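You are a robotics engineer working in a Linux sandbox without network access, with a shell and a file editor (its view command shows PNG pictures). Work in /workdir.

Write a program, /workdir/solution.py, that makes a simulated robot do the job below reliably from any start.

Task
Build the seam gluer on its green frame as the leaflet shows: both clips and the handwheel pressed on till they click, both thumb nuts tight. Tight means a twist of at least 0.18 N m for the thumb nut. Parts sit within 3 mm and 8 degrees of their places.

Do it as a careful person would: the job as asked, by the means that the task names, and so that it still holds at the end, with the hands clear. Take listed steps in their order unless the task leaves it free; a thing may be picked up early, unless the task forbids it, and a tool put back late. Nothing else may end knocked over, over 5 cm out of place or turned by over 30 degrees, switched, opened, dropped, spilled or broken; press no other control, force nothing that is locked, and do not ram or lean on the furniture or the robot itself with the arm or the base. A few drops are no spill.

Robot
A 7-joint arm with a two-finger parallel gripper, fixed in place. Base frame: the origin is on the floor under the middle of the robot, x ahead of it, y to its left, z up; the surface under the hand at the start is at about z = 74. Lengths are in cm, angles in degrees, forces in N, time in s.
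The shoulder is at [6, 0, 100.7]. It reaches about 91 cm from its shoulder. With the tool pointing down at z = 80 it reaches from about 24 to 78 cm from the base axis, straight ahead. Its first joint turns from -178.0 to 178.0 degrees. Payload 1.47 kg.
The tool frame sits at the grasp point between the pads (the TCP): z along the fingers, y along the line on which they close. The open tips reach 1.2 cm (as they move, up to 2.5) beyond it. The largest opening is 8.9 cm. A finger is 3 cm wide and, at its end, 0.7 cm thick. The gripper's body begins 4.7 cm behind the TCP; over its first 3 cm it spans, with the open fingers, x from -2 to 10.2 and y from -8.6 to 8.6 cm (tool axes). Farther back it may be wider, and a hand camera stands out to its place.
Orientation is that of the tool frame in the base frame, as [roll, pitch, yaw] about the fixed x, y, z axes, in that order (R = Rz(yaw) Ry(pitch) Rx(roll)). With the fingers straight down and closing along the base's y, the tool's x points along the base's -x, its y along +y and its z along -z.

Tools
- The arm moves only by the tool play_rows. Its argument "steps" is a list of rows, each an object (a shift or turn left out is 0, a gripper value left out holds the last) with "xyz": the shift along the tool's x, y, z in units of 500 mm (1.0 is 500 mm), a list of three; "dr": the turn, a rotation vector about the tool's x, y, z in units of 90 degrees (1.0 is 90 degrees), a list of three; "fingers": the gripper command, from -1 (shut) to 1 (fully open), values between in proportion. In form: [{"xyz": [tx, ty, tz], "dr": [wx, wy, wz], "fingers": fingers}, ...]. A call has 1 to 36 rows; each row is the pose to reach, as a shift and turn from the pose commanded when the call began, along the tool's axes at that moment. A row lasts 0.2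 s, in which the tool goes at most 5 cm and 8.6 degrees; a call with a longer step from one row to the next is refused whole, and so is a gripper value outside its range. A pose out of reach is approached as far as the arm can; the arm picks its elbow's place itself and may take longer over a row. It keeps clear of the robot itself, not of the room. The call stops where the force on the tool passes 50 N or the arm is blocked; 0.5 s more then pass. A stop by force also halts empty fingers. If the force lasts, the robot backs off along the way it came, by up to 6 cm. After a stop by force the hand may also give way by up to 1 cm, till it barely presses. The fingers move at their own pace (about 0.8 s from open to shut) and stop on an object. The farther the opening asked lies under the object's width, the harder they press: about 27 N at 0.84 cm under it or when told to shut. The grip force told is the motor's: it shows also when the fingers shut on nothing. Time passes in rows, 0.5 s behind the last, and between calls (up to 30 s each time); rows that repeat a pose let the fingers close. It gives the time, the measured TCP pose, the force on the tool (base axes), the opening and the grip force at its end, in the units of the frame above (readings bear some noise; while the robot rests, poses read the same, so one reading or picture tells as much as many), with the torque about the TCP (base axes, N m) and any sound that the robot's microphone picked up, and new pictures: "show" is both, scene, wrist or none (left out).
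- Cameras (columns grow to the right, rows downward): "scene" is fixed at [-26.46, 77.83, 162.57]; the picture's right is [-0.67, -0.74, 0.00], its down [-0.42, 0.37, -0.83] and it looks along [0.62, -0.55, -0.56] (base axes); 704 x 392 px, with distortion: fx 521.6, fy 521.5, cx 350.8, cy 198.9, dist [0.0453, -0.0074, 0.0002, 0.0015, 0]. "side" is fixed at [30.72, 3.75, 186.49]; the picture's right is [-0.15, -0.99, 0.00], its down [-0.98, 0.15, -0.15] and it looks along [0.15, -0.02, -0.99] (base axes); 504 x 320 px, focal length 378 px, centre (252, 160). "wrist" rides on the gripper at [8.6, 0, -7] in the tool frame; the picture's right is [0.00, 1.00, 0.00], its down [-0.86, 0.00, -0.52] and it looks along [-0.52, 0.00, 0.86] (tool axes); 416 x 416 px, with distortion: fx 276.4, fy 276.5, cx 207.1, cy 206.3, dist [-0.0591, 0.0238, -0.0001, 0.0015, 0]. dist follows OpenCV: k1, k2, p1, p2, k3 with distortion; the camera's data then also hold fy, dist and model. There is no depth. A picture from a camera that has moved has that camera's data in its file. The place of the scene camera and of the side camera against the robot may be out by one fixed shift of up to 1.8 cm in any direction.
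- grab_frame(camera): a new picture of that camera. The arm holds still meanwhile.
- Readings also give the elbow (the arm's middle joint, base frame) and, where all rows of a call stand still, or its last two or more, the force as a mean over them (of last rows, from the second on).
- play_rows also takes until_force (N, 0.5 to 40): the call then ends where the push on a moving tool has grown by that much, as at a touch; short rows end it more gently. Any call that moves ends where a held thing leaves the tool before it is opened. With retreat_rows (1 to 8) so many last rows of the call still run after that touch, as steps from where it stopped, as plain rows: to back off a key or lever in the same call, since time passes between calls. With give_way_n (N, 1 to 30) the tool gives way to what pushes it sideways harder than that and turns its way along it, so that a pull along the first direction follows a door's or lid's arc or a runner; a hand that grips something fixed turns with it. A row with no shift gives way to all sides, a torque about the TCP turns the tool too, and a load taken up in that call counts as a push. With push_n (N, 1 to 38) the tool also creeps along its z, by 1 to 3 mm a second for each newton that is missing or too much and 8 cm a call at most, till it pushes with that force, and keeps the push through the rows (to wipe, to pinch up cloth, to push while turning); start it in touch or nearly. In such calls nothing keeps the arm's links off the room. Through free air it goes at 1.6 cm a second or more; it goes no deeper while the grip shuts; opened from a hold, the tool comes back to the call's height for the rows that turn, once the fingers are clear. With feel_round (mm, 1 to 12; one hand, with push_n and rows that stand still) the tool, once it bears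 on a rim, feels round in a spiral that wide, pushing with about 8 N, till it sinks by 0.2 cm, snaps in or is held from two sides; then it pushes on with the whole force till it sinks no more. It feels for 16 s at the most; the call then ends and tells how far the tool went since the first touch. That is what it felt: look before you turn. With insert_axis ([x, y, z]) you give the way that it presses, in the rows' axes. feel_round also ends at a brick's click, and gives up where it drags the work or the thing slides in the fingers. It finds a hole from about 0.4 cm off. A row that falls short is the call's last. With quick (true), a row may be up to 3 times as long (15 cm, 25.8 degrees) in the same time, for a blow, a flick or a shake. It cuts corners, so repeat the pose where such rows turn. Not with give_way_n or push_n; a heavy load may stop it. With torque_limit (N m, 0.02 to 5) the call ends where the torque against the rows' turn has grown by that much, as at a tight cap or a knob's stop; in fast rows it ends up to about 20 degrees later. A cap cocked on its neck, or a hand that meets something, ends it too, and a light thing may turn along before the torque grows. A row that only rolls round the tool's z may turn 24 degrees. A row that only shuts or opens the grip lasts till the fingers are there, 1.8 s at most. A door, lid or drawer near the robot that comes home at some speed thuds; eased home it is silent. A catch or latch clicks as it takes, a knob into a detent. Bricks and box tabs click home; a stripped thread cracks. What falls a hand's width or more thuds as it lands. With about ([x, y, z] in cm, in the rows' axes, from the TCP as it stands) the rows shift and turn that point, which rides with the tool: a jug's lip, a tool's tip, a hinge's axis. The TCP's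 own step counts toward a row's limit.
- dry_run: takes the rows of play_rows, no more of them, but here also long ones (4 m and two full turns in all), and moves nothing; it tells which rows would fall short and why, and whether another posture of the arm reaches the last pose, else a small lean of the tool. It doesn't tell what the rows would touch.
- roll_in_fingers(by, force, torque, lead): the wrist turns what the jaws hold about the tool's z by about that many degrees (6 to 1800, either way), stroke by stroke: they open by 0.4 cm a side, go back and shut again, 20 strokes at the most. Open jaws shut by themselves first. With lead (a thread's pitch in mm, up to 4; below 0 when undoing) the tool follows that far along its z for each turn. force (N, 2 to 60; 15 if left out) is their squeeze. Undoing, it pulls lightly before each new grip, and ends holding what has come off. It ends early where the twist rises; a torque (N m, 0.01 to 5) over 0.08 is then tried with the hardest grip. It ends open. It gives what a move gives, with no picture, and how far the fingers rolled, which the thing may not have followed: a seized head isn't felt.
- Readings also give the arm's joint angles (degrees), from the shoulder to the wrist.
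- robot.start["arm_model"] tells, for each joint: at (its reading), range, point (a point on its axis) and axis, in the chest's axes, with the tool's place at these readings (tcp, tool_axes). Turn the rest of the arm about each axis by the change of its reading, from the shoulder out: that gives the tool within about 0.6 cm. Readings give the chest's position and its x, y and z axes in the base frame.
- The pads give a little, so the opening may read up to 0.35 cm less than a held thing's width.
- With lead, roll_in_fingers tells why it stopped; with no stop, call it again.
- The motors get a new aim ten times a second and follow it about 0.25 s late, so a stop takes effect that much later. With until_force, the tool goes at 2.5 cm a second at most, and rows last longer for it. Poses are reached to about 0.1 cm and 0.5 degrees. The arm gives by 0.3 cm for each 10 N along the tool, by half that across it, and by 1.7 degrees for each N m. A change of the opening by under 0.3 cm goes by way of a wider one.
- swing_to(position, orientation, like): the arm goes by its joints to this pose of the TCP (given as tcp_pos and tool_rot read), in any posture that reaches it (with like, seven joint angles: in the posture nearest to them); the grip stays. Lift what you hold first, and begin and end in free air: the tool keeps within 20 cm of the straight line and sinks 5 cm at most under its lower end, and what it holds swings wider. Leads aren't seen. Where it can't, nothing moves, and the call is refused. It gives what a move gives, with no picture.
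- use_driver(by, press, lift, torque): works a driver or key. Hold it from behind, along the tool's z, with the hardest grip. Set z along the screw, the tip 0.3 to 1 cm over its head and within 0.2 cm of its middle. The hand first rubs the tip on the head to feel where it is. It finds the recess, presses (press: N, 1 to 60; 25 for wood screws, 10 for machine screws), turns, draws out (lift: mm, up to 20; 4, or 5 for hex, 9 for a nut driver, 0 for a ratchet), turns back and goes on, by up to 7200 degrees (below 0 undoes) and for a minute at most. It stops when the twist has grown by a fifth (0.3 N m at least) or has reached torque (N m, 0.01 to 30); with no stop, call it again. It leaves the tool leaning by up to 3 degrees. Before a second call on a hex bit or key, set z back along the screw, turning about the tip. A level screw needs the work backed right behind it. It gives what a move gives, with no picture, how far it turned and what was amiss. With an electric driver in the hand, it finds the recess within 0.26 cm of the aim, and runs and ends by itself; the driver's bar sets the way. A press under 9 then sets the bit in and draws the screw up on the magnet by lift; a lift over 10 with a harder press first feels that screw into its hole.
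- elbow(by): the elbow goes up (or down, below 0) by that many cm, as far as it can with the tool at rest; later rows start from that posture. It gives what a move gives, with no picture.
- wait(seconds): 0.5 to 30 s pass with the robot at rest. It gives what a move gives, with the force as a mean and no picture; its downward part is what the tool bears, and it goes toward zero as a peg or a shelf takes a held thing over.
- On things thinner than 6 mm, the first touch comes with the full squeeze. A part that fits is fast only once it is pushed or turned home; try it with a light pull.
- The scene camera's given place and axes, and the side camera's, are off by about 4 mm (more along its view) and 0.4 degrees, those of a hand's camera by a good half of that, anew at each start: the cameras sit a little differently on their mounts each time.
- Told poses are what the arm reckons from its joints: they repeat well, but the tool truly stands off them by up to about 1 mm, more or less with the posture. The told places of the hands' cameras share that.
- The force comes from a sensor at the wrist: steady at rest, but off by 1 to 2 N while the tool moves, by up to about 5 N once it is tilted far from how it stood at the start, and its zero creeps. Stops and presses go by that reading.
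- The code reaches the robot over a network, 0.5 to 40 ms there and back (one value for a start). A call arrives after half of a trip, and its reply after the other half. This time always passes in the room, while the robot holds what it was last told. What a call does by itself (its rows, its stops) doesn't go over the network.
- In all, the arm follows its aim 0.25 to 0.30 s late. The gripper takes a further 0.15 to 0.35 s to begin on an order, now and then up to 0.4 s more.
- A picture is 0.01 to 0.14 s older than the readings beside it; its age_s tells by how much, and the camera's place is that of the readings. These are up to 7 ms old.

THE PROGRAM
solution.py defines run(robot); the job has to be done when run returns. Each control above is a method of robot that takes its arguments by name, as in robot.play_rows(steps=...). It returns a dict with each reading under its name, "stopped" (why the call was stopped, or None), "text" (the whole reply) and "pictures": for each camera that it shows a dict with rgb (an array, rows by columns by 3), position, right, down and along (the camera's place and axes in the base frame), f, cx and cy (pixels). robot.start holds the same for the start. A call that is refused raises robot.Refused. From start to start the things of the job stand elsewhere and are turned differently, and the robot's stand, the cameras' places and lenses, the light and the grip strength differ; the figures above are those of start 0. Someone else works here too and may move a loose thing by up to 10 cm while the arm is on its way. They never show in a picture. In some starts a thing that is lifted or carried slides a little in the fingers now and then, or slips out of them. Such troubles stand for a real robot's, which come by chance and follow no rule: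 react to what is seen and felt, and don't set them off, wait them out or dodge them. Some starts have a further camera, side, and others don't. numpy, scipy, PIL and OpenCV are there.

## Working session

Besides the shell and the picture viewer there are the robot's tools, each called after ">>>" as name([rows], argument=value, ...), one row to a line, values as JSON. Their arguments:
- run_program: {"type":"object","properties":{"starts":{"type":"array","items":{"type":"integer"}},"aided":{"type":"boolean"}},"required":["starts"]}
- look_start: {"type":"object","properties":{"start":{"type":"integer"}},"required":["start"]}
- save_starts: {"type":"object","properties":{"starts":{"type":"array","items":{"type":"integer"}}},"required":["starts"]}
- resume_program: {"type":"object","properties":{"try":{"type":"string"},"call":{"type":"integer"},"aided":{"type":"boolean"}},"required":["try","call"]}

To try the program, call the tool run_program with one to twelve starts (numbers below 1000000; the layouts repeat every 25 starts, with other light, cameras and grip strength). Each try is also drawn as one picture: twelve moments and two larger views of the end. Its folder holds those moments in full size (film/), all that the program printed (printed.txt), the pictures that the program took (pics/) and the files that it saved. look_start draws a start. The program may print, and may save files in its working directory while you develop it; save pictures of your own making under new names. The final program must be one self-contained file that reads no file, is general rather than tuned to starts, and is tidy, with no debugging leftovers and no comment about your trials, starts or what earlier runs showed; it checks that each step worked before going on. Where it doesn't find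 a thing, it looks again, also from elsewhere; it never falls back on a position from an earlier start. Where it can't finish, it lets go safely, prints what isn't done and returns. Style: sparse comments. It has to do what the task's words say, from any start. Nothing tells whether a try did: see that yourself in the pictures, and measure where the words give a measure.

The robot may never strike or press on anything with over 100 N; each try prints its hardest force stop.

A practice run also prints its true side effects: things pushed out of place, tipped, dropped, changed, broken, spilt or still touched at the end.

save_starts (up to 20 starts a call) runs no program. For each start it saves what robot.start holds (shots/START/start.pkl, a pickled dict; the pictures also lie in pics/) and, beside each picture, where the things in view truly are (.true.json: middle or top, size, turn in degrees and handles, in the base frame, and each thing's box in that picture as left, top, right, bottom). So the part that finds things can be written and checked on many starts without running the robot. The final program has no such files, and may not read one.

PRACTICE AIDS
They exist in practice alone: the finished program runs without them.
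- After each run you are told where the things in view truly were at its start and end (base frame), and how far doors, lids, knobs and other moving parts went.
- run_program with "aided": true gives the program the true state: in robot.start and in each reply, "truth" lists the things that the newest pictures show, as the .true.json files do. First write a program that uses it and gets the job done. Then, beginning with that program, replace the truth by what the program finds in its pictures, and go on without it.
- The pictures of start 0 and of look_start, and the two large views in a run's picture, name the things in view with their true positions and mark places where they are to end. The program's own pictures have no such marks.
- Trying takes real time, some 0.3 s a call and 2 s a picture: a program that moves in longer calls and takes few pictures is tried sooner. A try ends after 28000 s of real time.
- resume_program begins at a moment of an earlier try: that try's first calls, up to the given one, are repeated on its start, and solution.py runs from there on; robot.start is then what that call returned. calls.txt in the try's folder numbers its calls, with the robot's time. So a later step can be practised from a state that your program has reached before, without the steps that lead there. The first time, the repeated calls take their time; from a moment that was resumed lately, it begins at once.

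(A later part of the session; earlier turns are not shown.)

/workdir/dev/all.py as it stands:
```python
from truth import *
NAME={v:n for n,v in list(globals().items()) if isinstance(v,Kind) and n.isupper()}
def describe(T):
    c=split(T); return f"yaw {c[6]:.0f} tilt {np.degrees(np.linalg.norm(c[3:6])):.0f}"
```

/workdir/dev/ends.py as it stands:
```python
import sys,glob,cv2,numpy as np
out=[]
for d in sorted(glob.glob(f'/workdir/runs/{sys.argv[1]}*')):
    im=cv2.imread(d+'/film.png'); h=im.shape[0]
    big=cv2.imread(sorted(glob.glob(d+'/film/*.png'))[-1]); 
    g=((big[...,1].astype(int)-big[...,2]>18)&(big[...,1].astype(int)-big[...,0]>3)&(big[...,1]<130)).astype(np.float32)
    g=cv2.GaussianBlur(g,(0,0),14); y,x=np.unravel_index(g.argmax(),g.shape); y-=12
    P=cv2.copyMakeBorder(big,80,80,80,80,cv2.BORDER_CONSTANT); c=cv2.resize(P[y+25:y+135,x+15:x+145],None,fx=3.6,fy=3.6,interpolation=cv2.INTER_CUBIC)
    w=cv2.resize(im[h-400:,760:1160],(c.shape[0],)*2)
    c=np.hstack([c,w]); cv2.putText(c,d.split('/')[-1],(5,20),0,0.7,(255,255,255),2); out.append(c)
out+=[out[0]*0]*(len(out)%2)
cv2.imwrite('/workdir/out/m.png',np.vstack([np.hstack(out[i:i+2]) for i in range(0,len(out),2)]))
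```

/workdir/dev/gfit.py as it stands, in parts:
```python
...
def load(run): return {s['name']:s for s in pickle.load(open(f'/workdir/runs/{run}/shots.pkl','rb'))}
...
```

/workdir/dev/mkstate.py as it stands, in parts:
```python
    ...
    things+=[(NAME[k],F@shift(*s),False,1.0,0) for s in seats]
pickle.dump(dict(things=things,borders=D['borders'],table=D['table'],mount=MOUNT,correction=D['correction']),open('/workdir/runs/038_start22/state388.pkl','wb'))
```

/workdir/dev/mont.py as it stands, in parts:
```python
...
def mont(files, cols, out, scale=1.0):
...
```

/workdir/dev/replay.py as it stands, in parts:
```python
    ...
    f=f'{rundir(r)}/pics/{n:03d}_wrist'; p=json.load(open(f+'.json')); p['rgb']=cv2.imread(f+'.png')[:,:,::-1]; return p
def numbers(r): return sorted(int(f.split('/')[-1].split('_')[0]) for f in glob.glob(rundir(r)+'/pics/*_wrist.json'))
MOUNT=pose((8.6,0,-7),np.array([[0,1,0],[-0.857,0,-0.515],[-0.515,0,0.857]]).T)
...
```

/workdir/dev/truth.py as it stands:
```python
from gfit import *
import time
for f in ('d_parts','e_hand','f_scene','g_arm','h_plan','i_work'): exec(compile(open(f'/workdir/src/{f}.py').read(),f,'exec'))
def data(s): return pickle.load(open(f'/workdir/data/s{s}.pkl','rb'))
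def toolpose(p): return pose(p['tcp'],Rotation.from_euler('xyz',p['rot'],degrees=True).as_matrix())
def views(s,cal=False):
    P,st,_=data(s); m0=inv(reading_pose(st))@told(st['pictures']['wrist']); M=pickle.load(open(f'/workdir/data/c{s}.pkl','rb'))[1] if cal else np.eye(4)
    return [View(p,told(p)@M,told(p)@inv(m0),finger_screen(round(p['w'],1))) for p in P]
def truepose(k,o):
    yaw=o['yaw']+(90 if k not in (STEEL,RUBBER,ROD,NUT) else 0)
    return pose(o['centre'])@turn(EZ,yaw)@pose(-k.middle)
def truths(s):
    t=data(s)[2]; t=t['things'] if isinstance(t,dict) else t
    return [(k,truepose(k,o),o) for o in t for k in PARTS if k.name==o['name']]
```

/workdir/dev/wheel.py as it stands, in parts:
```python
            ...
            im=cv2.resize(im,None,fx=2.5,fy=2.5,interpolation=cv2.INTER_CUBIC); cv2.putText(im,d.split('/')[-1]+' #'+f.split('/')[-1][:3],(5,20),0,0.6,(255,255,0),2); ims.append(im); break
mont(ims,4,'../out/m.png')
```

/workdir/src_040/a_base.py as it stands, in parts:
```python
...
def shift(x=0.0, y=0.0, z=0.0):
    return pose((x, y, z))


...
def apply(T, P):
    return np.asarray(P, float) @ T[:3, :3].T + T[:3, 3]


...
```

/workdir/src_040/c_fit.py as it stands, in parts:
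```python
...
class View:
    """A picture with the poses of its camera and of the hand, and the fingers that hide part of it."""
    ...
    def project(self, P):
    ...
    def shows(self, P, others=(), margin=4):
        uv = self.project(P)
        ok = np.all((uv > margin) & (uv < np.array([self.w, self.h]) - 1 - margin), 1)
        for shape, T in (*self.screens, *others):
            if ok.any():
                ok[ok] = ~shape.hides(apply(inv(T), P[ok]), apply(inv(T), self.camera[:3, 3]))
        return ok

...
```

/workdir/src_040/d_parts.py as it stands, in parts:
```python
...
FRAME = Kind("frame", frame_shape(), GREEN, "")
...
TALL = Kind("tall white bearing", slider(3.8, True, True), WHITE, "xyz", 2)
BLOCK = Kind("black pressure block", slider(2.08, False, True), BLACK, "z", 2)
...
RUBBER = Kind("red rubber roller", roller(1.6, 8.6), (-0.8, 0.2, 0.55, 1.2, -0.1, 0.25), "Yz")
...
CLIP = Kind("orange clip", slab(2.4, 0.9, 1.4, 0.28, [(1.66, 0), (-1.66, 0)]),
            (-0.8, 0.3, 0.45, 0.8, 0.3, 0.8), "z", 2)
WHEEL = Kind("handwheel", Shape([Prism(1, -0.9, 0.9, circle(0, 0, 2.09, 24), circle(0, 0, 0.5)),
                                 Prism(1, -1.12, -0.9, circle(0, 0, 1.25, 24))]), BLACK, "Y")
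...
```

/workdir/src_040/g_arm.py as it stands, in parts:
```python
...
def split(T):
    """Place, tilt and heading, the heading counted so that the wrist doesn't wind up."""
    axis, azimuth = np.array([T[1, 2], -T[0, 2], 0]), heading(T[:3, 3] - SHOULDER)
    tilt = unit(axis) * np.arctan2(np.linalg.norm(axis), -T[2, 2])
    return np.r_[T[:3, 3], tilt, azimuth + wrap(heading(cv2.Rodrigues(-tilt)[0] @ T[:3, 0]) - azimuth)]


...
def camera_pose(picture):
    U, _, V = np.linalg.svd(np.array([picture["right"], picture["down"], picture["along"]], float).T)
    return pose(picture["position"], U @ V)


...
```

View /workdir/out/e40.png

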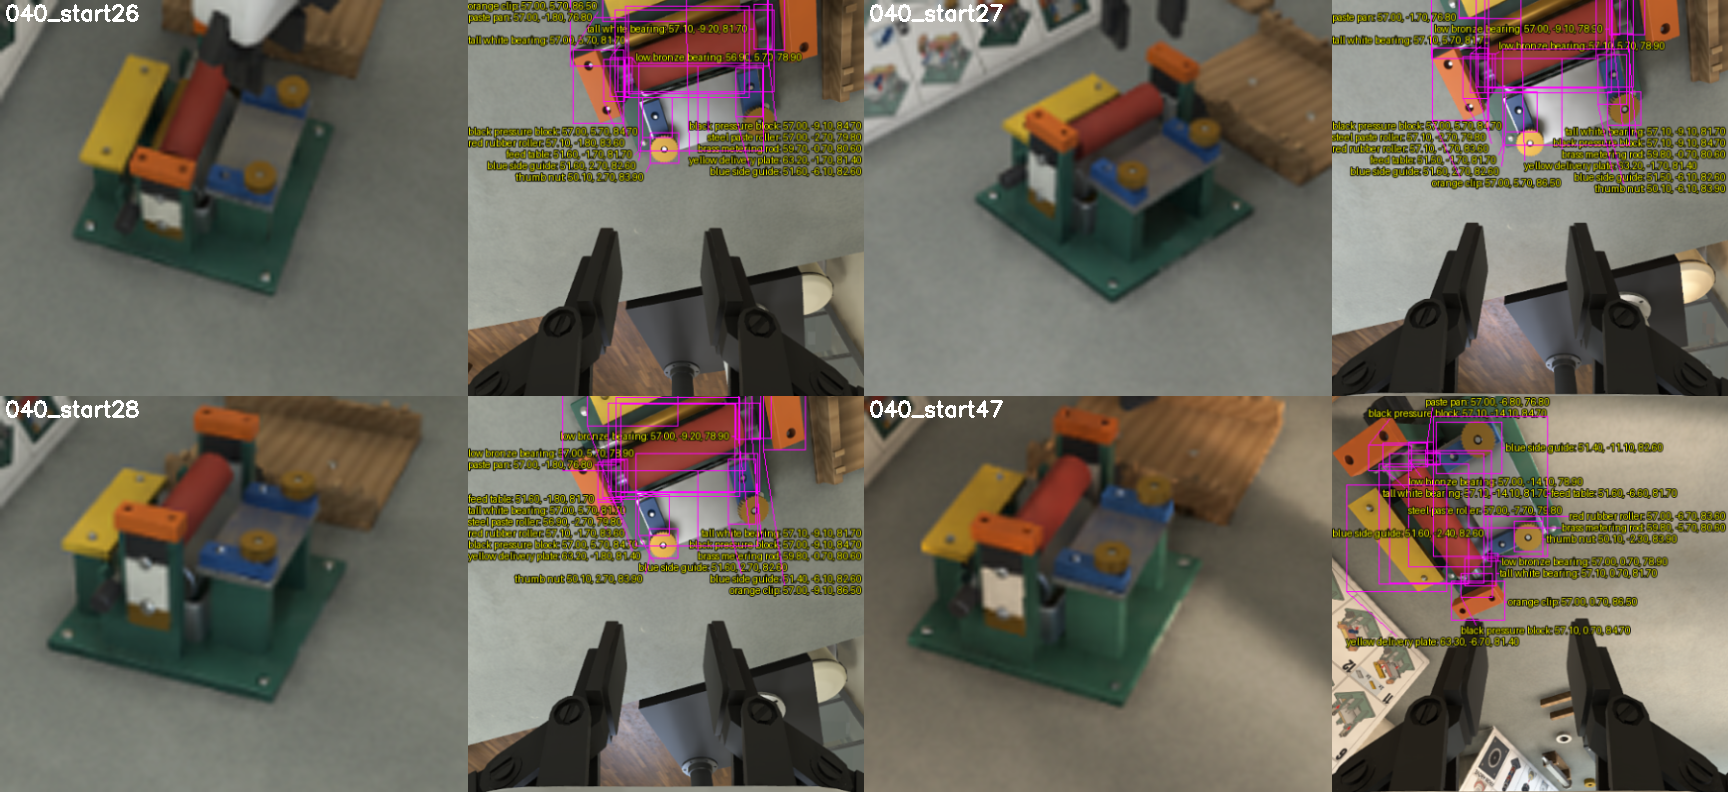

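View /workdir/out/e41.png

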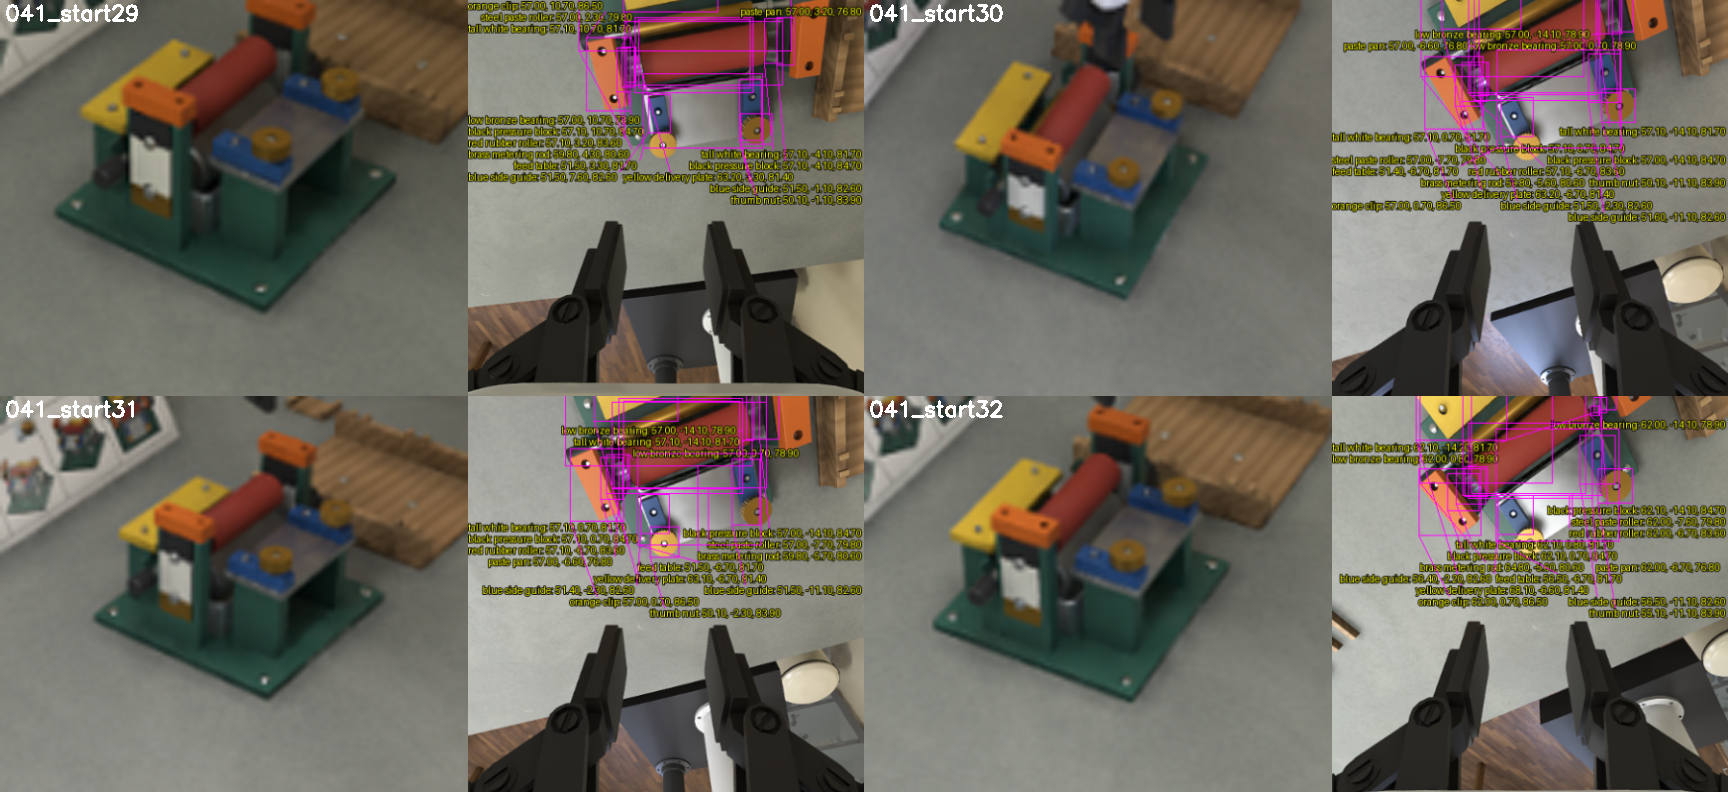

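View /workdir/out/w41.png

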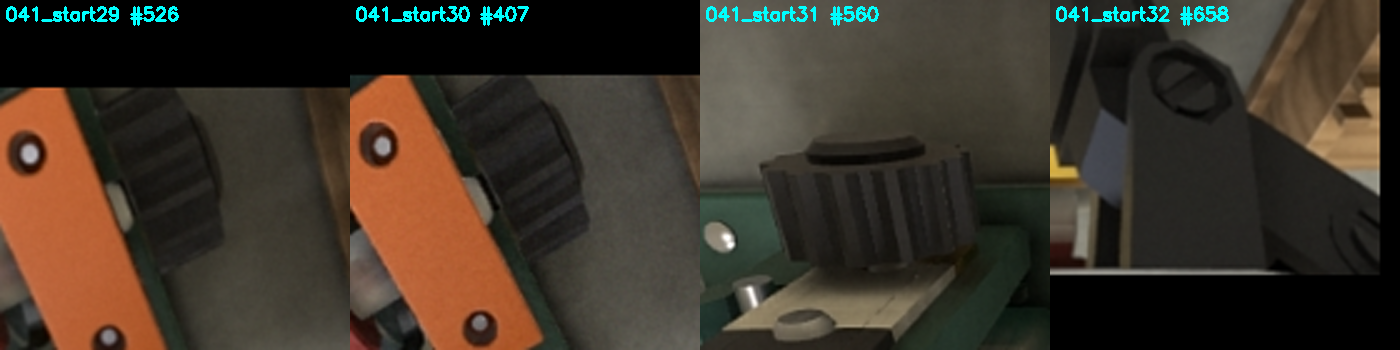

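```bash
cd /workdir/dev; export OMP_NUM_THREADS=1; cat > wheel2.py <<'E'
# wheel2.py RUN_start:x,y ... : the last three pictures that show the handwheel's seat, away from the fingers
from all import *
import glob,json
ims=[]
for a in sys.argv[1:]:
    n,xy=a.split(':'); d='/workdir/runs/'+n; got=0
    F=shift(*map(float,xy.split(',')),74); P=apply(F@shift(0,-9.9,5.8),WHEEL.shape.wire[::9]); oth=[(FRAME.shape,F),(CLIP.shape,F@shift(0,-7.42,11.83)),(TALL.shape,F@shift(0,-7.42,5.83)),(BLOCK.shape,F@shift(0,-7.42,9.67)),(RUBBER.shape,F@shift(0,0,9.6))]
    for f in sorted(glob.glob(d+'/pics/*_wrist.json'),key=lambda f:-int(f.split('/')[-1].split('_')[0])):
        p=json.load(open(f)); p['rgb']=cv2.imread(f[:-5]+'.png')[:,:,::-1]; v=View(p,camera_pose(p))
        if v.shows(P,oth).mean()>0.45 and v.project(P).mean(0)[1]<260:
            u,w=v.project(P).mean(0).astype(int); im=cv2.copyMakeBorder(p['rgb'][:,:,::-1].copy(),70,70,70,70,0)[w:w+140,u:u+140]
            im=cv2.resize(im,None,fx=2.0,fy=2.0,interpolation=cv2.INTER_CUBIC); cv2.putText(im,n+' #'+f.split('/')[-1][:3],(5,20),0,0.6,(255,255,0),2); ims.append(im); got+=1
            if got==2: break
mont(ims,6,'../out/m.png')
E
python wheel2.py 041_start32:62,-6.7 040_start26:57,-1.7 040_start27:57,-1.7 040_start28:57,-1.7 040_start47:57,-6.7
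```

```text
(no output)
```

View /workdir/out/m.png

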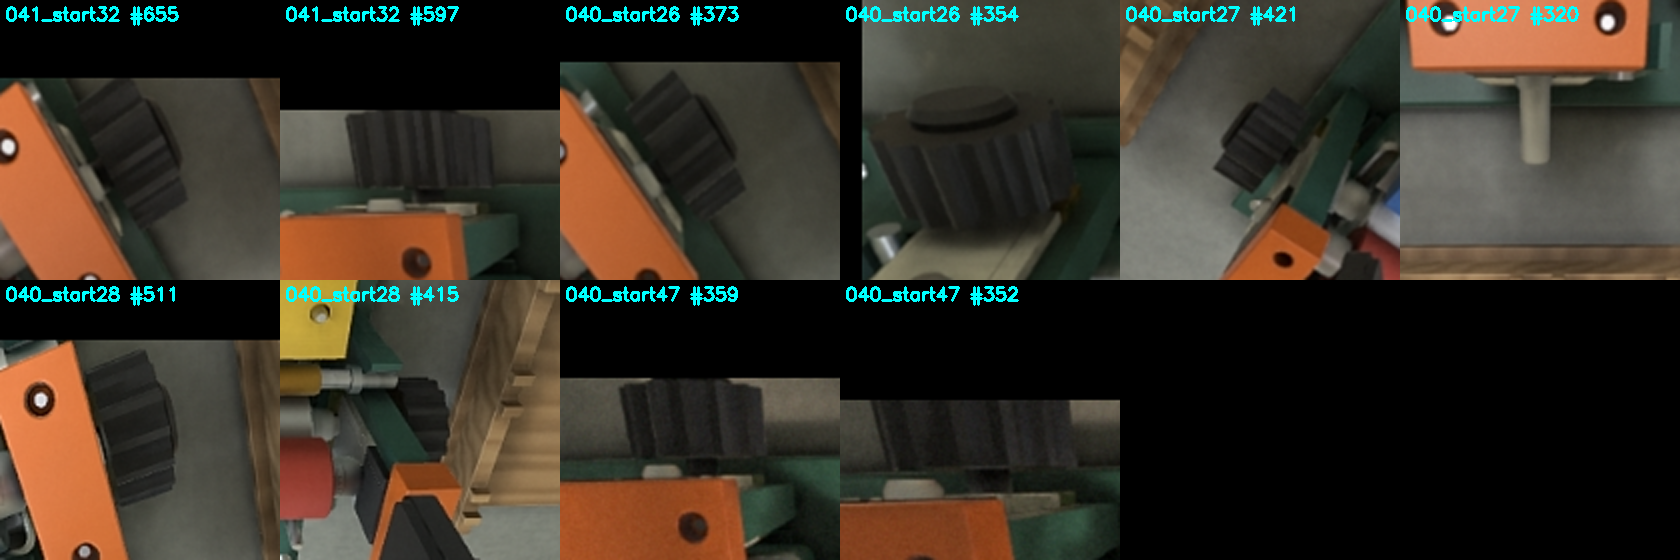

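>>> run_program(starts=[33,34,35,36])

```text
start 33: the program ran to its end; ended at 1085 s after 374 calls; force stops 0; side effects: none; picture: runs/042_start33/film.png
truly, at the start (base frame, cm): low bronze bearing middle [40.4, -9.4, 74.9], turned 39.0 degrees; low bronze bearing middle [51.1, 7.2, 74.9], turned -167.0 degrees; tall white bearing middle [50.6, 14.8, 75.9], turned 20.0 degrees; tall white bearing middle [58.9, 9.3, 75.9], turned 43.0 degrees; black pressure block middle [74.6, 17.9, 75.0], turned -29.0 degrees; black pressure block middle [69.5, 23.5, 75.0], turned -85.0 degrees; steel paste roller middle [49.4, -31.3, 77.5], turned 0.0 degrees; red rubber roller middle [56.9, -30.2, 77.5], turned 0.0 degrees; brass metering rod middle [63.4, -29.1, 77.4], turned 0.0 degrees; paste pan middle [71.2, 7.8, 75.8], turned 120.0 degrees; feed table middle [40.6, 35.3, 74.3], turned -102.0 degrees; yellow delivery plate middle [61.4, 29.8, 75.3], turned -100.0 degrees; blue side guide middle [67.7, 17.9, 74.6], turned 68.0 degrees; blue side guide middle [69.2, 30.0, 74.6], turned -167.0 degrees; orange clip middle [73.0, -2.7, 74.7], turned 109.0 degrees; thumb nut middle [82.9, -39.4, 74.7], turned -68.0 degrees
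truly, at the end (base frame, cm): low bronze bearing middle [57.0, -14.1, 78.9], turned 90.0 degrees; low bronze bearing middle [57.0, 0.8, 78.9], turned 90.0 degrees; tall white bearing middle [57.1, 0.8, 81.7], turned 90.0 degrees; tall white bearing middle [57.1, -14.1, 81.7], turned 90.0 degrees; black pressure block middle [57.1, -14.1, 84.7], turned -90.0 degrees; black pressure block middle [57.0, 0.7, 84.7], turned -90.0 degrees; steel paste roller middle [57.0, -7.6, 79.8], turned 0.0 degrees; red rubber roller middle [57.1, -6.7, 83.6], turned 0.0 degrees; brass metering rod middle [59.7, -5.6, 80.6], turned 0.0 degrees; paste pan middle [57.0, -6.8, 76.8], turned 90.0 degrees; feed table middle [51.5, -6.7, 81.7], turned 90.0 degrees; yellow delivery plate middle [63.3, -6.6, 81.4], turned 90.0 degrees; blue side guide middle [51.5, -11.1, 82.6], turned 90.0 degrees; blue side guide middle [51.5, -2.3, 82.6], turned 90.0 degrees; orange clip middle [57.0, -14.1, 86.5], turned 90.0 degrees; thumb nut middle [50.1, -2.3, 83.9], turned -31.0 degrees

start 34: the program ran to its end; ended at 1328 s after 486 calls; force stops 0; side effects: none; picture: runs/042_start34/film.png
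truly, at the start (base frame, cm): low bronze bearing middle [29.6, 25.4, 74.9], turned 57.0 degrees; low bronze bearing middle [69.2, 22.9, 74.9], turned 80.0 degrees; tall white bearing middle [36.5, 10.5, 75.9], turned -146.0 degrees; tall white bearing middle [41.9, 38.8, 75.9], turned -39.0 degrees; black pressure block middle [34.2, 39.7, 75.0], turned -177.0 degrees; black pressure block middle [77.7, 35.6, 75.0], turned -58.0 degrees; steel paste roller middle [49.4, -21.3, 77.5], turned 0.0 degrees; red rubber roller middle [56.9, -20.2, 77.5], turned 0.0 degrees; brass metering rod middle [63.4, -19.1, 77.4], turned 0.0 degrees; paste pan middle [71.1, 6.4, 75.8], turned 129.0 degrees; feed table middle [49.4, 40.1, 75.2], turned -81.0 degrees; yellow delivery plate middle [64.3, 36.0, 74.4], turned -90.0 degrees; blue side guide middle [50.4, 19.0, 74.6], turned -89.0 degrees; blue side guide middle [42.5, 24.3, 74.6], turned -117.0 degrees; orange clip middle [73.0, -17.9, 74.7], turned 36.0 degrees; thumb nut middle [82.6, -24.7, 74.7], turned 134.0 degrees
truly, at the end (base frame, cm): low bronze bearing middle [57.0, -4.1, 78.9], turned 90.0 degrees; low bronze bearing middle [57.0, 10.7, 78.9], turned 90.0 degrees; tall white bearing middle [57.1, -4.2, 81.7], turned -90.0 degrees; tall white bearing middle [57.0, 10.7, 81.7], turned -90.0 degrees; black pressure block middle [57.0, 10.7, 84.7], turned 90.0 degrees; black pressure block middle [57.1, -4.2, 84.7], turned -90.0 degrees; steel paste roller middle [57.0, 2.3, 79.8], turned 1.0 degrees; red rubber roller middle [57.1, 3.3, 83.6], turned 0.0 degrees; brass metering rod middle [59.8, 4.3, 80.6], turned 0.0 degrees; paste pan middle [57.0, 3.2, 76.8], turned 90.0 degrees; feed table middle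 [51.4, 3.3, 81.7], turned -90.0 degrees; yellow delivery plate middle [63.2, 3.3, 81.4], turned -90.0 degrees; blue side guide middle [51.6, -1.1, 82.6], turned -90.0 degrees; blue side guide middle [51.5, 7.7, 82.6], turned -90.0 degrees; orange clip middle [57.0, -4.1, 86.5], turned 90.0 degrees; thumb nut middle [50.1, 7.7, 83.9], turned 173.0 degrees
the grip on the low bronze bearing failed; trying again
the low bronze bearing isn't where it was; trying again

start 35: the program ran to its end; ended at 1331 s after 510 calls; force stops 0; side effects: none; picture: runs/042_start35/film.png
truly, at the start (base frame, cm): low bronze bearing middle [39.2, 34.9, 74.9], turned -79.0 degrees; low bronze bearing middle [34.7, 39.9, 74.9], turned -177.0 degrees; tall white bearing middle [42.7, 11.9, 75.9], turned -23.0 degrees; tall white bearing middle [68.0, 13.8, 75.9], turned -129.0 degrees; black pressure block middle [68.6, 37.2, 75.0], turned 2.0 degrees; black pressure block middle [55.6, 27.6, 75.0], turned 12.0 degrees; steel paste roller middle [49.4, -21.3, 77.5], turned 0.0 degrees; red rubber roller middle [56.9, -20.2, 77.5], turned 0.0 degrees; brass metering rod middle [63.4, -19.1, 77.4], turned 0.0 degrees; paste pan middle [68.1, 26.0, 75.8], turned -94.0 degrees; feed table middle [53.3, 46.3, 75.7], turned -90.0 degrees; yellow delivery plate middle [70.4, 47.3, 74.4], turned -64.0 degrees; blue side guide middle [43.3, 20.0, 74.6], turned 154.0 degrees; blue side guide middle [52.9, 19.3, 74.6], turned 116.0 degrees; orange clip middle [62.7, -7.8, 74.7], turned -56.0 degrees; thumb nut middle [44.9, -7.2, 74.7], turned -133.0 degrees
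truly, at the end (base frame, cm): low bronze bearing middle [57.0, -4.2, 78.9], turned -90.0 degrees; low bronze bearing middle [57.0, 10.7, 78.9], turned 90.0 degrees; tall white bearing middle [57.1, 10.7, 81.7], turned -90.0 degrees; tall white bearing middle [57.0, -4.1, 81.7], turned -90.0 degrees; black pressure block middle [57.1, 10.7, 84.7], turned -90.0 degrees; black pressure block middle [57.0, -4.2, 84.7], turned -90.0 degrees; steel paste roller middle [57.0, 2.3, 79.8], turned 0.0 degrees; red rubber roller middle [57.0, 3.2, 83.6], turned 0.0 degrees; brass metering rod middle [59.8, 4.3, 80.6], turned 0.0 degrees; paste pan middle [57.1, 3.2, 76.8], turned -90.0 degrees; feed table middle [51.5, 3.3, 81.7], turned -90.0 degrees; yellow delivery plate middle [63.2, 3.3, 81.4], turned -90.0 degrees; blue side guide middle [51.6, 7.7, 82.6], turned 90.0 degrees; blue side guide middle [51.5, -1.1, 82.6], turned 90.0 degrees; orange clip middle [57.0, -4.1, 86.5], turned 90.0 degrees; thumb nut middle [50.1, -1.1, 83.9], turned -127.0 degrees
a move fell short (stopped in row 10: the held thing left the tool; the commanded pose is now the measured one); trying again
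a move fell short (stopped in row 7: the held thing left the tool; the commanded pose is now the measured one); trying again
the grip on the yellow delivery plate failed; trying again
the yellow delivery plate isn't where it was; trying again

start 36: the program ran to its end; ended at 1076 s after 385 calls; force stops 0; side effects: none; picture: runs/042_start36/film.png
truly, at the start (base frame, cm): low bronze bearing middle [68.9, 28.7, 74.9], turned 24.0 degrees; low bronze bearing middle [34.2, 21.8, 74.9], turned -10.0 degrees; tall white bearing middle [58.2, 27.7, 75.9], turned 71.0 degrees; tall white bearing middle [46.3, 10.1, 75.9], turned 171.0 degrees; black pressure block middle [57.9, 16.4, 75.0], turned 170.0 degrees; black pressure block middle [52.3, 7.1, 75.0], turned 85.0 degrees; steel paste roller middle [49.4, -31.3, 77.5], turned 0.0 degrees; red rubber roller middle [56.9, -30.2, 77.5], turned 0.0 degrees; brass metering rod middle [63.4, -29.1, 77.4], turned 0.0 degrees; paste pan middle [38.3, 2.4, 75.8], turned -75.0 degrees; feed table middle [53.3, 36.3, 75.7], turned -90.0 degrees; yellow delivery plate middle [70.9, 38.3, 74.4], turned -79.0 degrees; blue side guide middle [67.5, 17.5, 74.6], turned -32.0 degrees; blue side guide middle [74.2, 22.0, 74.6], turned 29.0 degrees; orange clip middle [82.0, -36.8, 74.7], turned -43.0 degrees; thumb nut middle [69.8, 3.0, 74.7], turned 119.0 degrees
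truly, at the end (base frame, cm): low bronze bearing middle [57.0, 0.7, 78.9], turned 90.0 degrees; low bronze bearing middle [57.0, -14.2, 78.9], turned -90.0 degrees; tall white bearing middle [57.0, 0.7, 81.7], turned 90.0 degrees; tall white bearing middle [57.0, -14.1, 81.7], turned 90.0 degrees; black pressure block middle [57.0, 0.7, 84.7], turned 90.0 degrees; black pressure block middle [57.0, -14.1, 84.7], turned 90.0 degrees; steel paste roller middle [57.0, -7.7, 79.8], turned 0.0 degrees; red rubber roller middle [57.0, -6.7, 83.6], turned 0.0 degrees; brass metering rod middle [59.8, -5.6, 80.6], turned 0.0 degrees; paste pan middle [57.0, -6.7, 76.8], turned -90.0 degrees; feed table middle [51.5, -6.7, 81.7], turned 91.0 degrees; yellow delivery plate middle [63.2, -6.7, 81.4], turned 90.0 degrees; blue side guide middle [51.6, -11.1, 82.6], turned -90.0 degrees; blue side guide middle [51.5, -2.3, 82.6], turned 90.0 degrees; orange clip middle [57.0, 0.7, 86.5], turned 90.0 degrees; thumb nut middle [50.1, -11.1, 83.9], turned 97.0 degrees
```

```bash
cd /workdir/dev; export OMP_NUM_THREADS=1; python ends.py 042; cp ../out/m.png ../out/e42.png; python wheel2.py 042_start33:57,-6.7 042_start34:57,3.3 042_start35:57,3.3 042_start36:57,-6.7; cp ../out/m.png ../out/w42.png; cd ..; for d in runs/04[012]_*; do cmp $d/solution.py solution.py; echo "$d: $(wc -l < $d/printed.txt)"; done; cat runs/04[012]_*/printed.txt | sort | uniq -c
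```

```text
runs/040_start26: 0
runs/040_start27: 3
runs/040_start28: 5
runs/040_start47: 0
runs/041_start29: 4
runs/041_start30: 0
runs/041_start31: 1
runs/041_start32: 4
runs/042_start33: 0
runs/042_start34: 2
runs/042_start35: 4
runs/042_start36: 0
      2 a move fell short (stopped in row 10: the held thing left the tool; the commanded pose is now the measured one); trying again
      2 a move fell short (stopped in row 11: the held thing left the tool; the commanded pose is now the measured one); trying again
      1 a move fell short (stopped in row 15: the held thing left the tool; the commanded pose is now the measured one); trying again
      1 a move fell short (stopped in row 2: the held thing left the tool; the commanded pose is now the measured one); trying again
      2 a move fell short (stopped in row 5: the held thing left the tool; the commanded pose is now the measured one); trying again
      1 a move fell short (stopped in row 7: the held thing left the tool; the commanded pose is now the measured one); trying again
      1 the feed table isn't where it was; trying again
      1 the grip on the feed table failed; trying again
      2 the grip on the low bronze bearing failed; trying again
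      2 the grip on the orange clip failed; trying again
      1 the grip on the paste pan failed; trying again
      1 the grip on the thumb nut failed; trying again
      1 the grip on the yellow delivery plate failed; trying again
      2 the low bronze bearing isn't where it was; trying again
      1 the orange clip isn't where it was; trying again
      1 the paste pan isn't where it was; trying again
      1 the yellow delivery plate isn't where it was; trying again
```

View /workdir/out/e42.png

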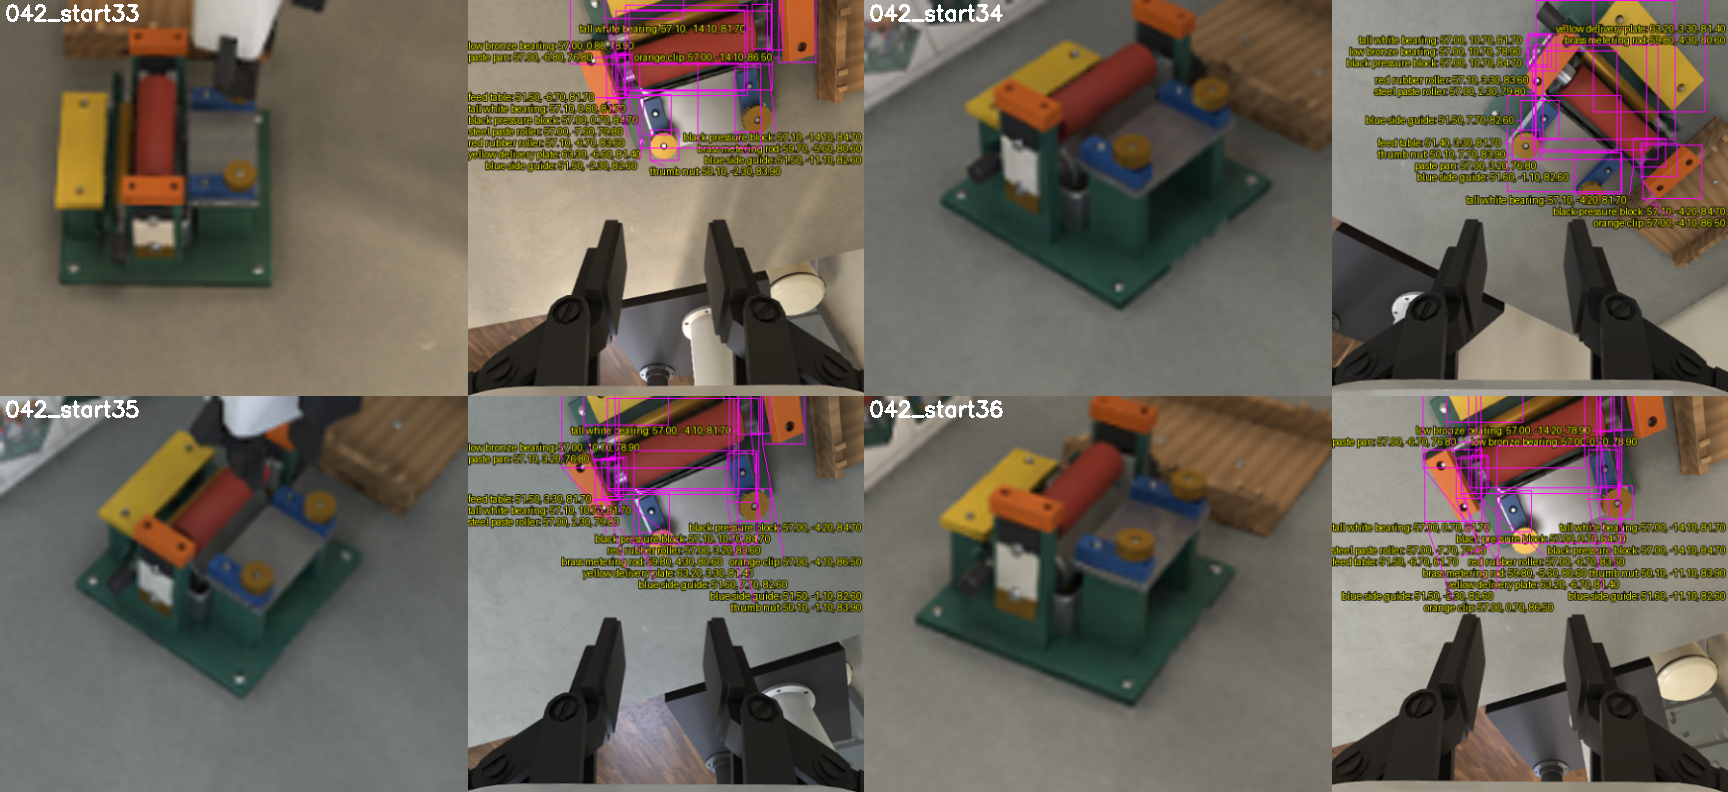

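View /workdir/out/w42.png

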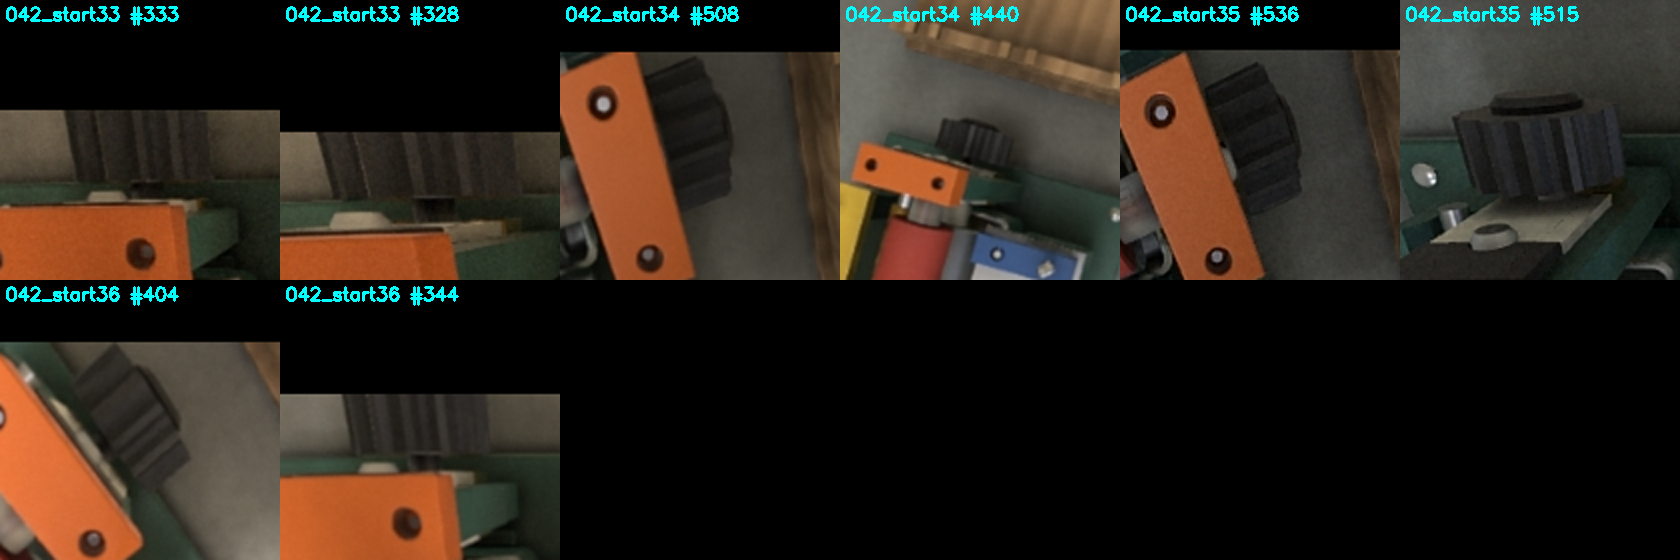

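```bash
cd /workdir; grep -n "#" solution.py | head -60; echo; grep -nE "open\(|imwrite|imread|pickle|truth|np\.save|np\.load|^import|^from" solution.py; echo; grep -n "print(" solution.py; awk 'length>120' solution.py | wc -l
```

```text
18:# ---------------------------------------------------------------- poses
81:# ---------------------------------------------------------------- shapes
214:# ---------------------------------------------------------------- pictures and edge matching
506:# ---------------------------------------------------------------- the kit
658:# ---------------------------------------------------------------- the hand
700:# ---------------------------------------------------------------- what lies where
1045:# ---------------------------------------------------------------- the arm
1198:# ---------------------------------------------------------------- choosing a grip
1571:# ---------------------------------------------------------------- the job
1573:# The leaflet's steps: the part, its seats in the frame's axes, the height where it first meets anything,
1574:# and how far above its seat it may be let go where the fingers have no room.
1603:    # Moving and looking
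1740:    # Taking
1858:    # Putting
1957:    # Finishing

2:import bisect
3:import collections
4:import copy
5:import functools
6:import itertools
7:import re
9:import cv2
10:import numpy as np
11:from scipy import ndimage
12:from scipy.spatial import cKDTree
13:from scipy.spatial.transform import Rotation

2002:            print("A clip or the handwheel may be loose.")
2085:                print(f"{mishap}; trying again")
2103:        print(f"Stopped: {error}. Not done:", ", ".join(seat.kind.name for seat in job.undone) or "everything")
2108:        print(f"The hand couldn't be drawn back: {mishap}")
0
```

>>> run_program(starts=[37,38,39,40])

```text
start 37: the program ran to its end; ended at 1114 s after 403 calls; force stops 0; side effects: none; picture: runs/043_start37/film.png
truly, at the start (base frame, cm): low bronze bearing middle [28.6, 25.0, 74.9], turned -120.0 degrees; low bronze bearing middle [70.8, -15.4, 74.9], turned 92.0 degrees; tall white bearing middle [70.8, -1.9, 75.9], turned 113.0 degrees; tall white bearing middle [54.4, 13.0, 75.9], turned -93.0 degrees; black pressure block middle [49.9, 4.8, 75.0], turned -46.0 degrees; black pressure block middle [43.3, 1.6, 75.0], turned -104.0 degrees; steel paste roller middle [49.4, -36.3, 77.5], turned 0.0 degrees; red rubber roller middle [56.9, -35.2, 77.5], turned 0.0 degrees; brass metering rod middle [63.4, -34.1, 77.4], turned 0.0 degrees; paste pan middle [66.0, 5.5, 75.8], turned 7.0 degrees; feed table middle [51.1, 22.3, 74.3], turned -82.0 degrees; yellow delivery plate middle [66.4, 29.9, 75.2], turned -90.0 degrees; blue side guide middle [64.5, 17.6, 74.6], turned 95.0 degrees; blue side guide middle [46.9, 12.3, 74.6], turned -138.0 degrees; orange clip middle [70.7, -38.6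, 74.7], turned 30.0 degrees; thumb nut middle [53.6, -52.7, 74.7], turned -138.0 degrees
truly, at the end (base frame, cm): low bronze bearing middle [57.0, -4.3, 78.9], turned -90.0 degrees; low bronze bearing middle [57.0, -19.2, 78.9], turned 90.0 degrees; tall white bearing middle [57.1, -19.1, 81.7], turned 90.0 degrees; tall white bearing middle [57.1, -4.3, 81.7], turned -90.0 degrees; black pressure block middle [57.0, -19.1, 84.7], turned -90.0 degrees; black pressure block middle [57.0, -4.3, 84.7], turned -90.0 degrees; steel paste roller middle [57.0, -12.7, 79.8], turned 0.0 degrees; red rubber roller middle [57.0, -11.7, 83.6], turned 0.0 degrees; brass metering rod middle [59.8, -10.6, 80.6], turned 0.0 degrees; paste pan middle [57.0, -11.7, 76.8], turned -90.0 degrees; feed table middle [51.5, -11.7, 81.7], turned 90.0 degrees; yellow delivery plate middle [63.3, -11.7, 81.4], turned 90.0 degrees; blue side guide middle [51.5, -7.3, 82.6], turned 90.0 degrees; blue side guide middle [51.4, -16.2, 82.6], turned -90.0 degrees; orange clip middle [57.0, -4.3, 86.5], turned 90.0 degrees; thumb nut middle [50.1, -7.3, 83.9], turned -159.0 degrees

start 38: the program ran to its end; ended at 1283 s after 457 calls; force stops 0; side effects: none; picture: runs/043_start38/film.png
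truly, at the start (base frame, cm): low bronze bearing middle [56.9, 15.4, 74.9], turned 115.0 degrees; low bronze bearing middle [32.6, 10.4, 74.9], turned 167.0 degrees; tall white bearing middle [34.4, 23.1, 75.9], turned 78.0 degrees; tall white bearing middle [39.2, -2.0, 75.9], turned 47.0 degrees; black pressure block middle [75.8, 23.1, 75.0], turned -81.0 degrees; black pressure block middle [48.6, 1.8, 75.0], turned 52.0 degrees; steel paste roller middle [49.4, -41.3, 77.5], turned 0.0 degrees; red rubber roller middle [56.9, -40.2, 77.5], turned 0.0 degrees; brass metering rod middle [63.4, -39.1, 77.4], turned 0.0 degrees; paste pan middle [70.4, -6.3, 75.8], turned 127.0 degrees; feed table middle [53.3, 26.3, 75.7], turned -90.0 degrees; yellow delivery plate middle [68.1, 19.2, 74.4], turned -95.0 degrees; blue side guide middle [37.2, -10.9, 74.6], turned 108.0 degrees; blue side guide middle [34.7, 3.6, 74.6], turned -92.0 degrees; orange clip middle [74.0, -39.0, 74.7], turned 142.0 degrees; thumb nut middle [63.3, -55.5, 74.7], turned -45.0 degrees
truly, at the end (base frame, cm): low bronze bearing middle [57.0, -24.1, 78.9], turned 90.0 degrees; low bronze bearing middle [57.0, -9.3, 78.9], turned 90.0 degrees; tall white bearing middle [57.0, -9.3, 81.7], turned 90.0 degrees; tall white bearing middle [57.0, -24.1, 81.7], turned 90.0 degrees; black pressure block middle [57.0, -9.3, 84.7], turned -90.0 degrees; black pressure block middle [57.0, -24.1, 84.7], turned 90.0 degrees; steel paste roller middle [57.0, -17.7, 79.8], turned 0.0 degrees; red rubber roller middle [57.0, -16.7, 83.6], turned 0.0 degrees; brass metering rod middle [59.8, -15.7, 80.6], turned 0.0 degrees; paste pan middle [57.0, -16.7, 76.8], turned 90.0 degrees; feed table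 middle [51.5, -16.7, 81.7], turned 90.0 degrees; yellow delivery plate middle [63.2, -16.8, 81.4], turned 90.0 degrees; blue side guide middle [51.5, -21.1, 82.6], turned 90.0 degrees; blue side guide middle [51.5, -12.3, 82.6], turned -90.0 degrees; orange clip middle [57.0, -24.1, 86.5], turned -90.0 degrees; thumb nut middle [50.1, -12.3, 83.9], turned -6.0 degrees
the brass metering rod doesn't sit right; trying again
the yellow delivery plate slipped; trying again

start 39: the program ran to its end; ended at 1383 s after 506 calls; force stops 0; side effects: none; picture: runs/043_start39/film.png
truly, at the start (base frame, cm): low bronze bearing middle [76.6, 41.2, 74.9], turned 118.0 degrees; low bronze bearing middle [54.6, 15.3, 74.9], turned 165.0 degrees; tall white bearing middle [38.3, -3.4, 75.9], turned 103.0 degrees; tall white bearing middle [63.2, 23.4, 75.9], turned -179.0 degrees; black pressure block middle [43.7, 11.5, 75.0], turned 150.0 degrees; black pressure block middle [59.2, 18.2, 75.0], turned -91.0 degrees; steel paste roller middle [49.4, -21.3, 77.5], turned 0.0 degrees; red rubber roller middle [56.9, -20.2, 77.5], turned 0.0 degrees; brass metering rod middle [63.4, -19.1, 77.4], turned 0.0 degrees; paste pan middle [70.8, 15.0, 75.8], turned -93.0 degrees; feed table middle [46.7, 46.5, 74.3], turned -94.0 degrees; yellow delivery plate middle [66.1, 34.4, 74.4], turned -68.0 degrees; blue side guide middle [34.4, 18.0, 74.6], turned -96.0 degrees; blue side guide middle [76.8, 32.2, 74.6], turned -147.0 degrees; orange clip middle [76.8, -23.6, 74.7], turned -82.0 degrees; thumb nut middle [61.7, -38.2, 74.7], turned 17.0 degrees
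truly, at the end (base frame, cm): low bronze bearing middle [57.0, -4.1, 78.9], turned 90.0 degrees; low bronze bearing middle [57.0, 10.7, 78.9], turned 90.0 degrees; tall white bearing middle [57.1, -4.1, 81.7], turned 90.0 degrees; tall white bearing middle [57.1, 10.7, 81.7], turned 90.0 degrees; black pressure block middle [57.1, -4.1, 84.7], turned 90.0 degrees; black pressure block middle [57.0, 10.7, 84.7], turned -90.0 degrees; steel paste roller middle [57.0, 2.3, 79.8], turned 0.0 degrees; red rubber roller middle [57.1, 3.3, 83.6], turned 0.0 degrees; brass metering rod middle [59.8, 4.3, 80.6], turned 0.0 degrees; paste pan middle [57.1, 3.3, 76.8], turned -90.0 degrees; feed table middle [51.5, 3.2, 81.7], turned -91.0 degrees; yellow delivery plate middle [63.2, 3.3, 81.4], turned -90.0 degrees; blue side guide middle [51.5, -1.2, 82.6], turned -91.0 degrees; blue side guide middle [51.4, 7.6, 82.6], turned -89.0 degrees; orange clip middle [57.0, -4.1, 86.5], turned -90.0 degrees; thumb nut middle [50.1, 7.7, 83.9], turned -4.0 degrees
the grip on the low bronze bearing failed; trying again
a move fell short (stopped in row 5: the held thing left the tool; the commanded pose is now the measured one); trying again
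a move fell short (out of reach); trying again
A clip or the handwheel may be loose.

start 40: the program ran to its end; ended at 1135 s after 417 calls; force stops 0; side effects: none; picture: runs/043_start40/film.png
truly, at the start (base frame, cm): low bronze bearing middle [72.5, 21.8, 74.9], turned -89.0 degrees; low bronze bearing middle [51.9, 26.3, 74.9], turned 67.0 degrees; tall white bearing middle [72.1, 15.0, 75.9], turned 107.0 degrees; tall white bearing middle [38.9, 33.6, 75.9], turned 113.0 degrees; black pressure block middle [47.2, 20.7, 75.0], turned 53.0 degrees; black pressure block middle [78.5, 37.4, 75.0], turned -138.0 degrees; steel paste roller middle [49.4, -26.3, 77.5], turned 0.0 degrees; red rubber roller middle [56.9, -25.2, 77.5], turned 0.0 degrees; brass metering rod middle [63.4, -24.1, 77.4], turned 0.0 degrees; paste pan middle [59.3, 18.7, 75.8], turned -177.0 degrees; feed table middle [53.3, 41.3, 75.7], turned -90.0 degrees; yellow delivery plate middle [62.5, 41.3, 75.8], turned -90.0 degrees; blue side guide middle [78.6, 25.6, 74.6], turned 5.0 degrees; blue side guide middle [61.2, 27.2, 74.6], turned 149.0 degrees; orange clip middle [36.0, -28.8, 74.7], turned 134.0 degrees; thumb nut middle [40.4, 2.3, 74.7], turned -3.0 degrees
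truly, at the end (base frame, cm): low bronze bearing middle [57.0, -9.2, 78.9], turned -90.0 degrees; low bronze bearing middle [57.0, 5.7, 78.9], turned 90.0 degrees; tall white bearing middle [57.0, -9.1, 81.7], turned 90.0 degrees; tall white bearing middle [57.0, 5.7, 81.7], turned 90.0 degrees; black pressure block middle [57.0, -9.1, 84.7], turned 90.0 degrees; black pressure block middle [57.0, 5.7, 84.7], turned -90.0 degrees; steel paste roller middle [56.9, -2.7, 79.8], turned 0.0 degrees; red rubber roller middle [57.0, -1.6, 83.6], turned 0.0 degrees; brass metering rod middle [59.8, -0.6, 80.6], turned -1.0 degrees; paste pan middle [57.0, -1.8, 76.8], turned -90.0 degrees; feed table middle [51.5, -1.8, 81.7], turned -90.0 degrees; yellow delivery plate middle [63.3, -1.7, 81.4], turned 90.0 degrees; blue side guide middle [51.5, 2.7, 82.6], turned 90.0 degrees; blue side guide middle [51.5, -6.1, 82.6], turned 90.0 degrees; orange clip middle [57.0, 5.7, 86.5], turned 90.0 degrees; thumb nut middle [50.1, -6.1, 83.9], turned -25.0 degrees
the grip on the orange clip failed; trying again
the orange clip isn't where it was; trying again
```

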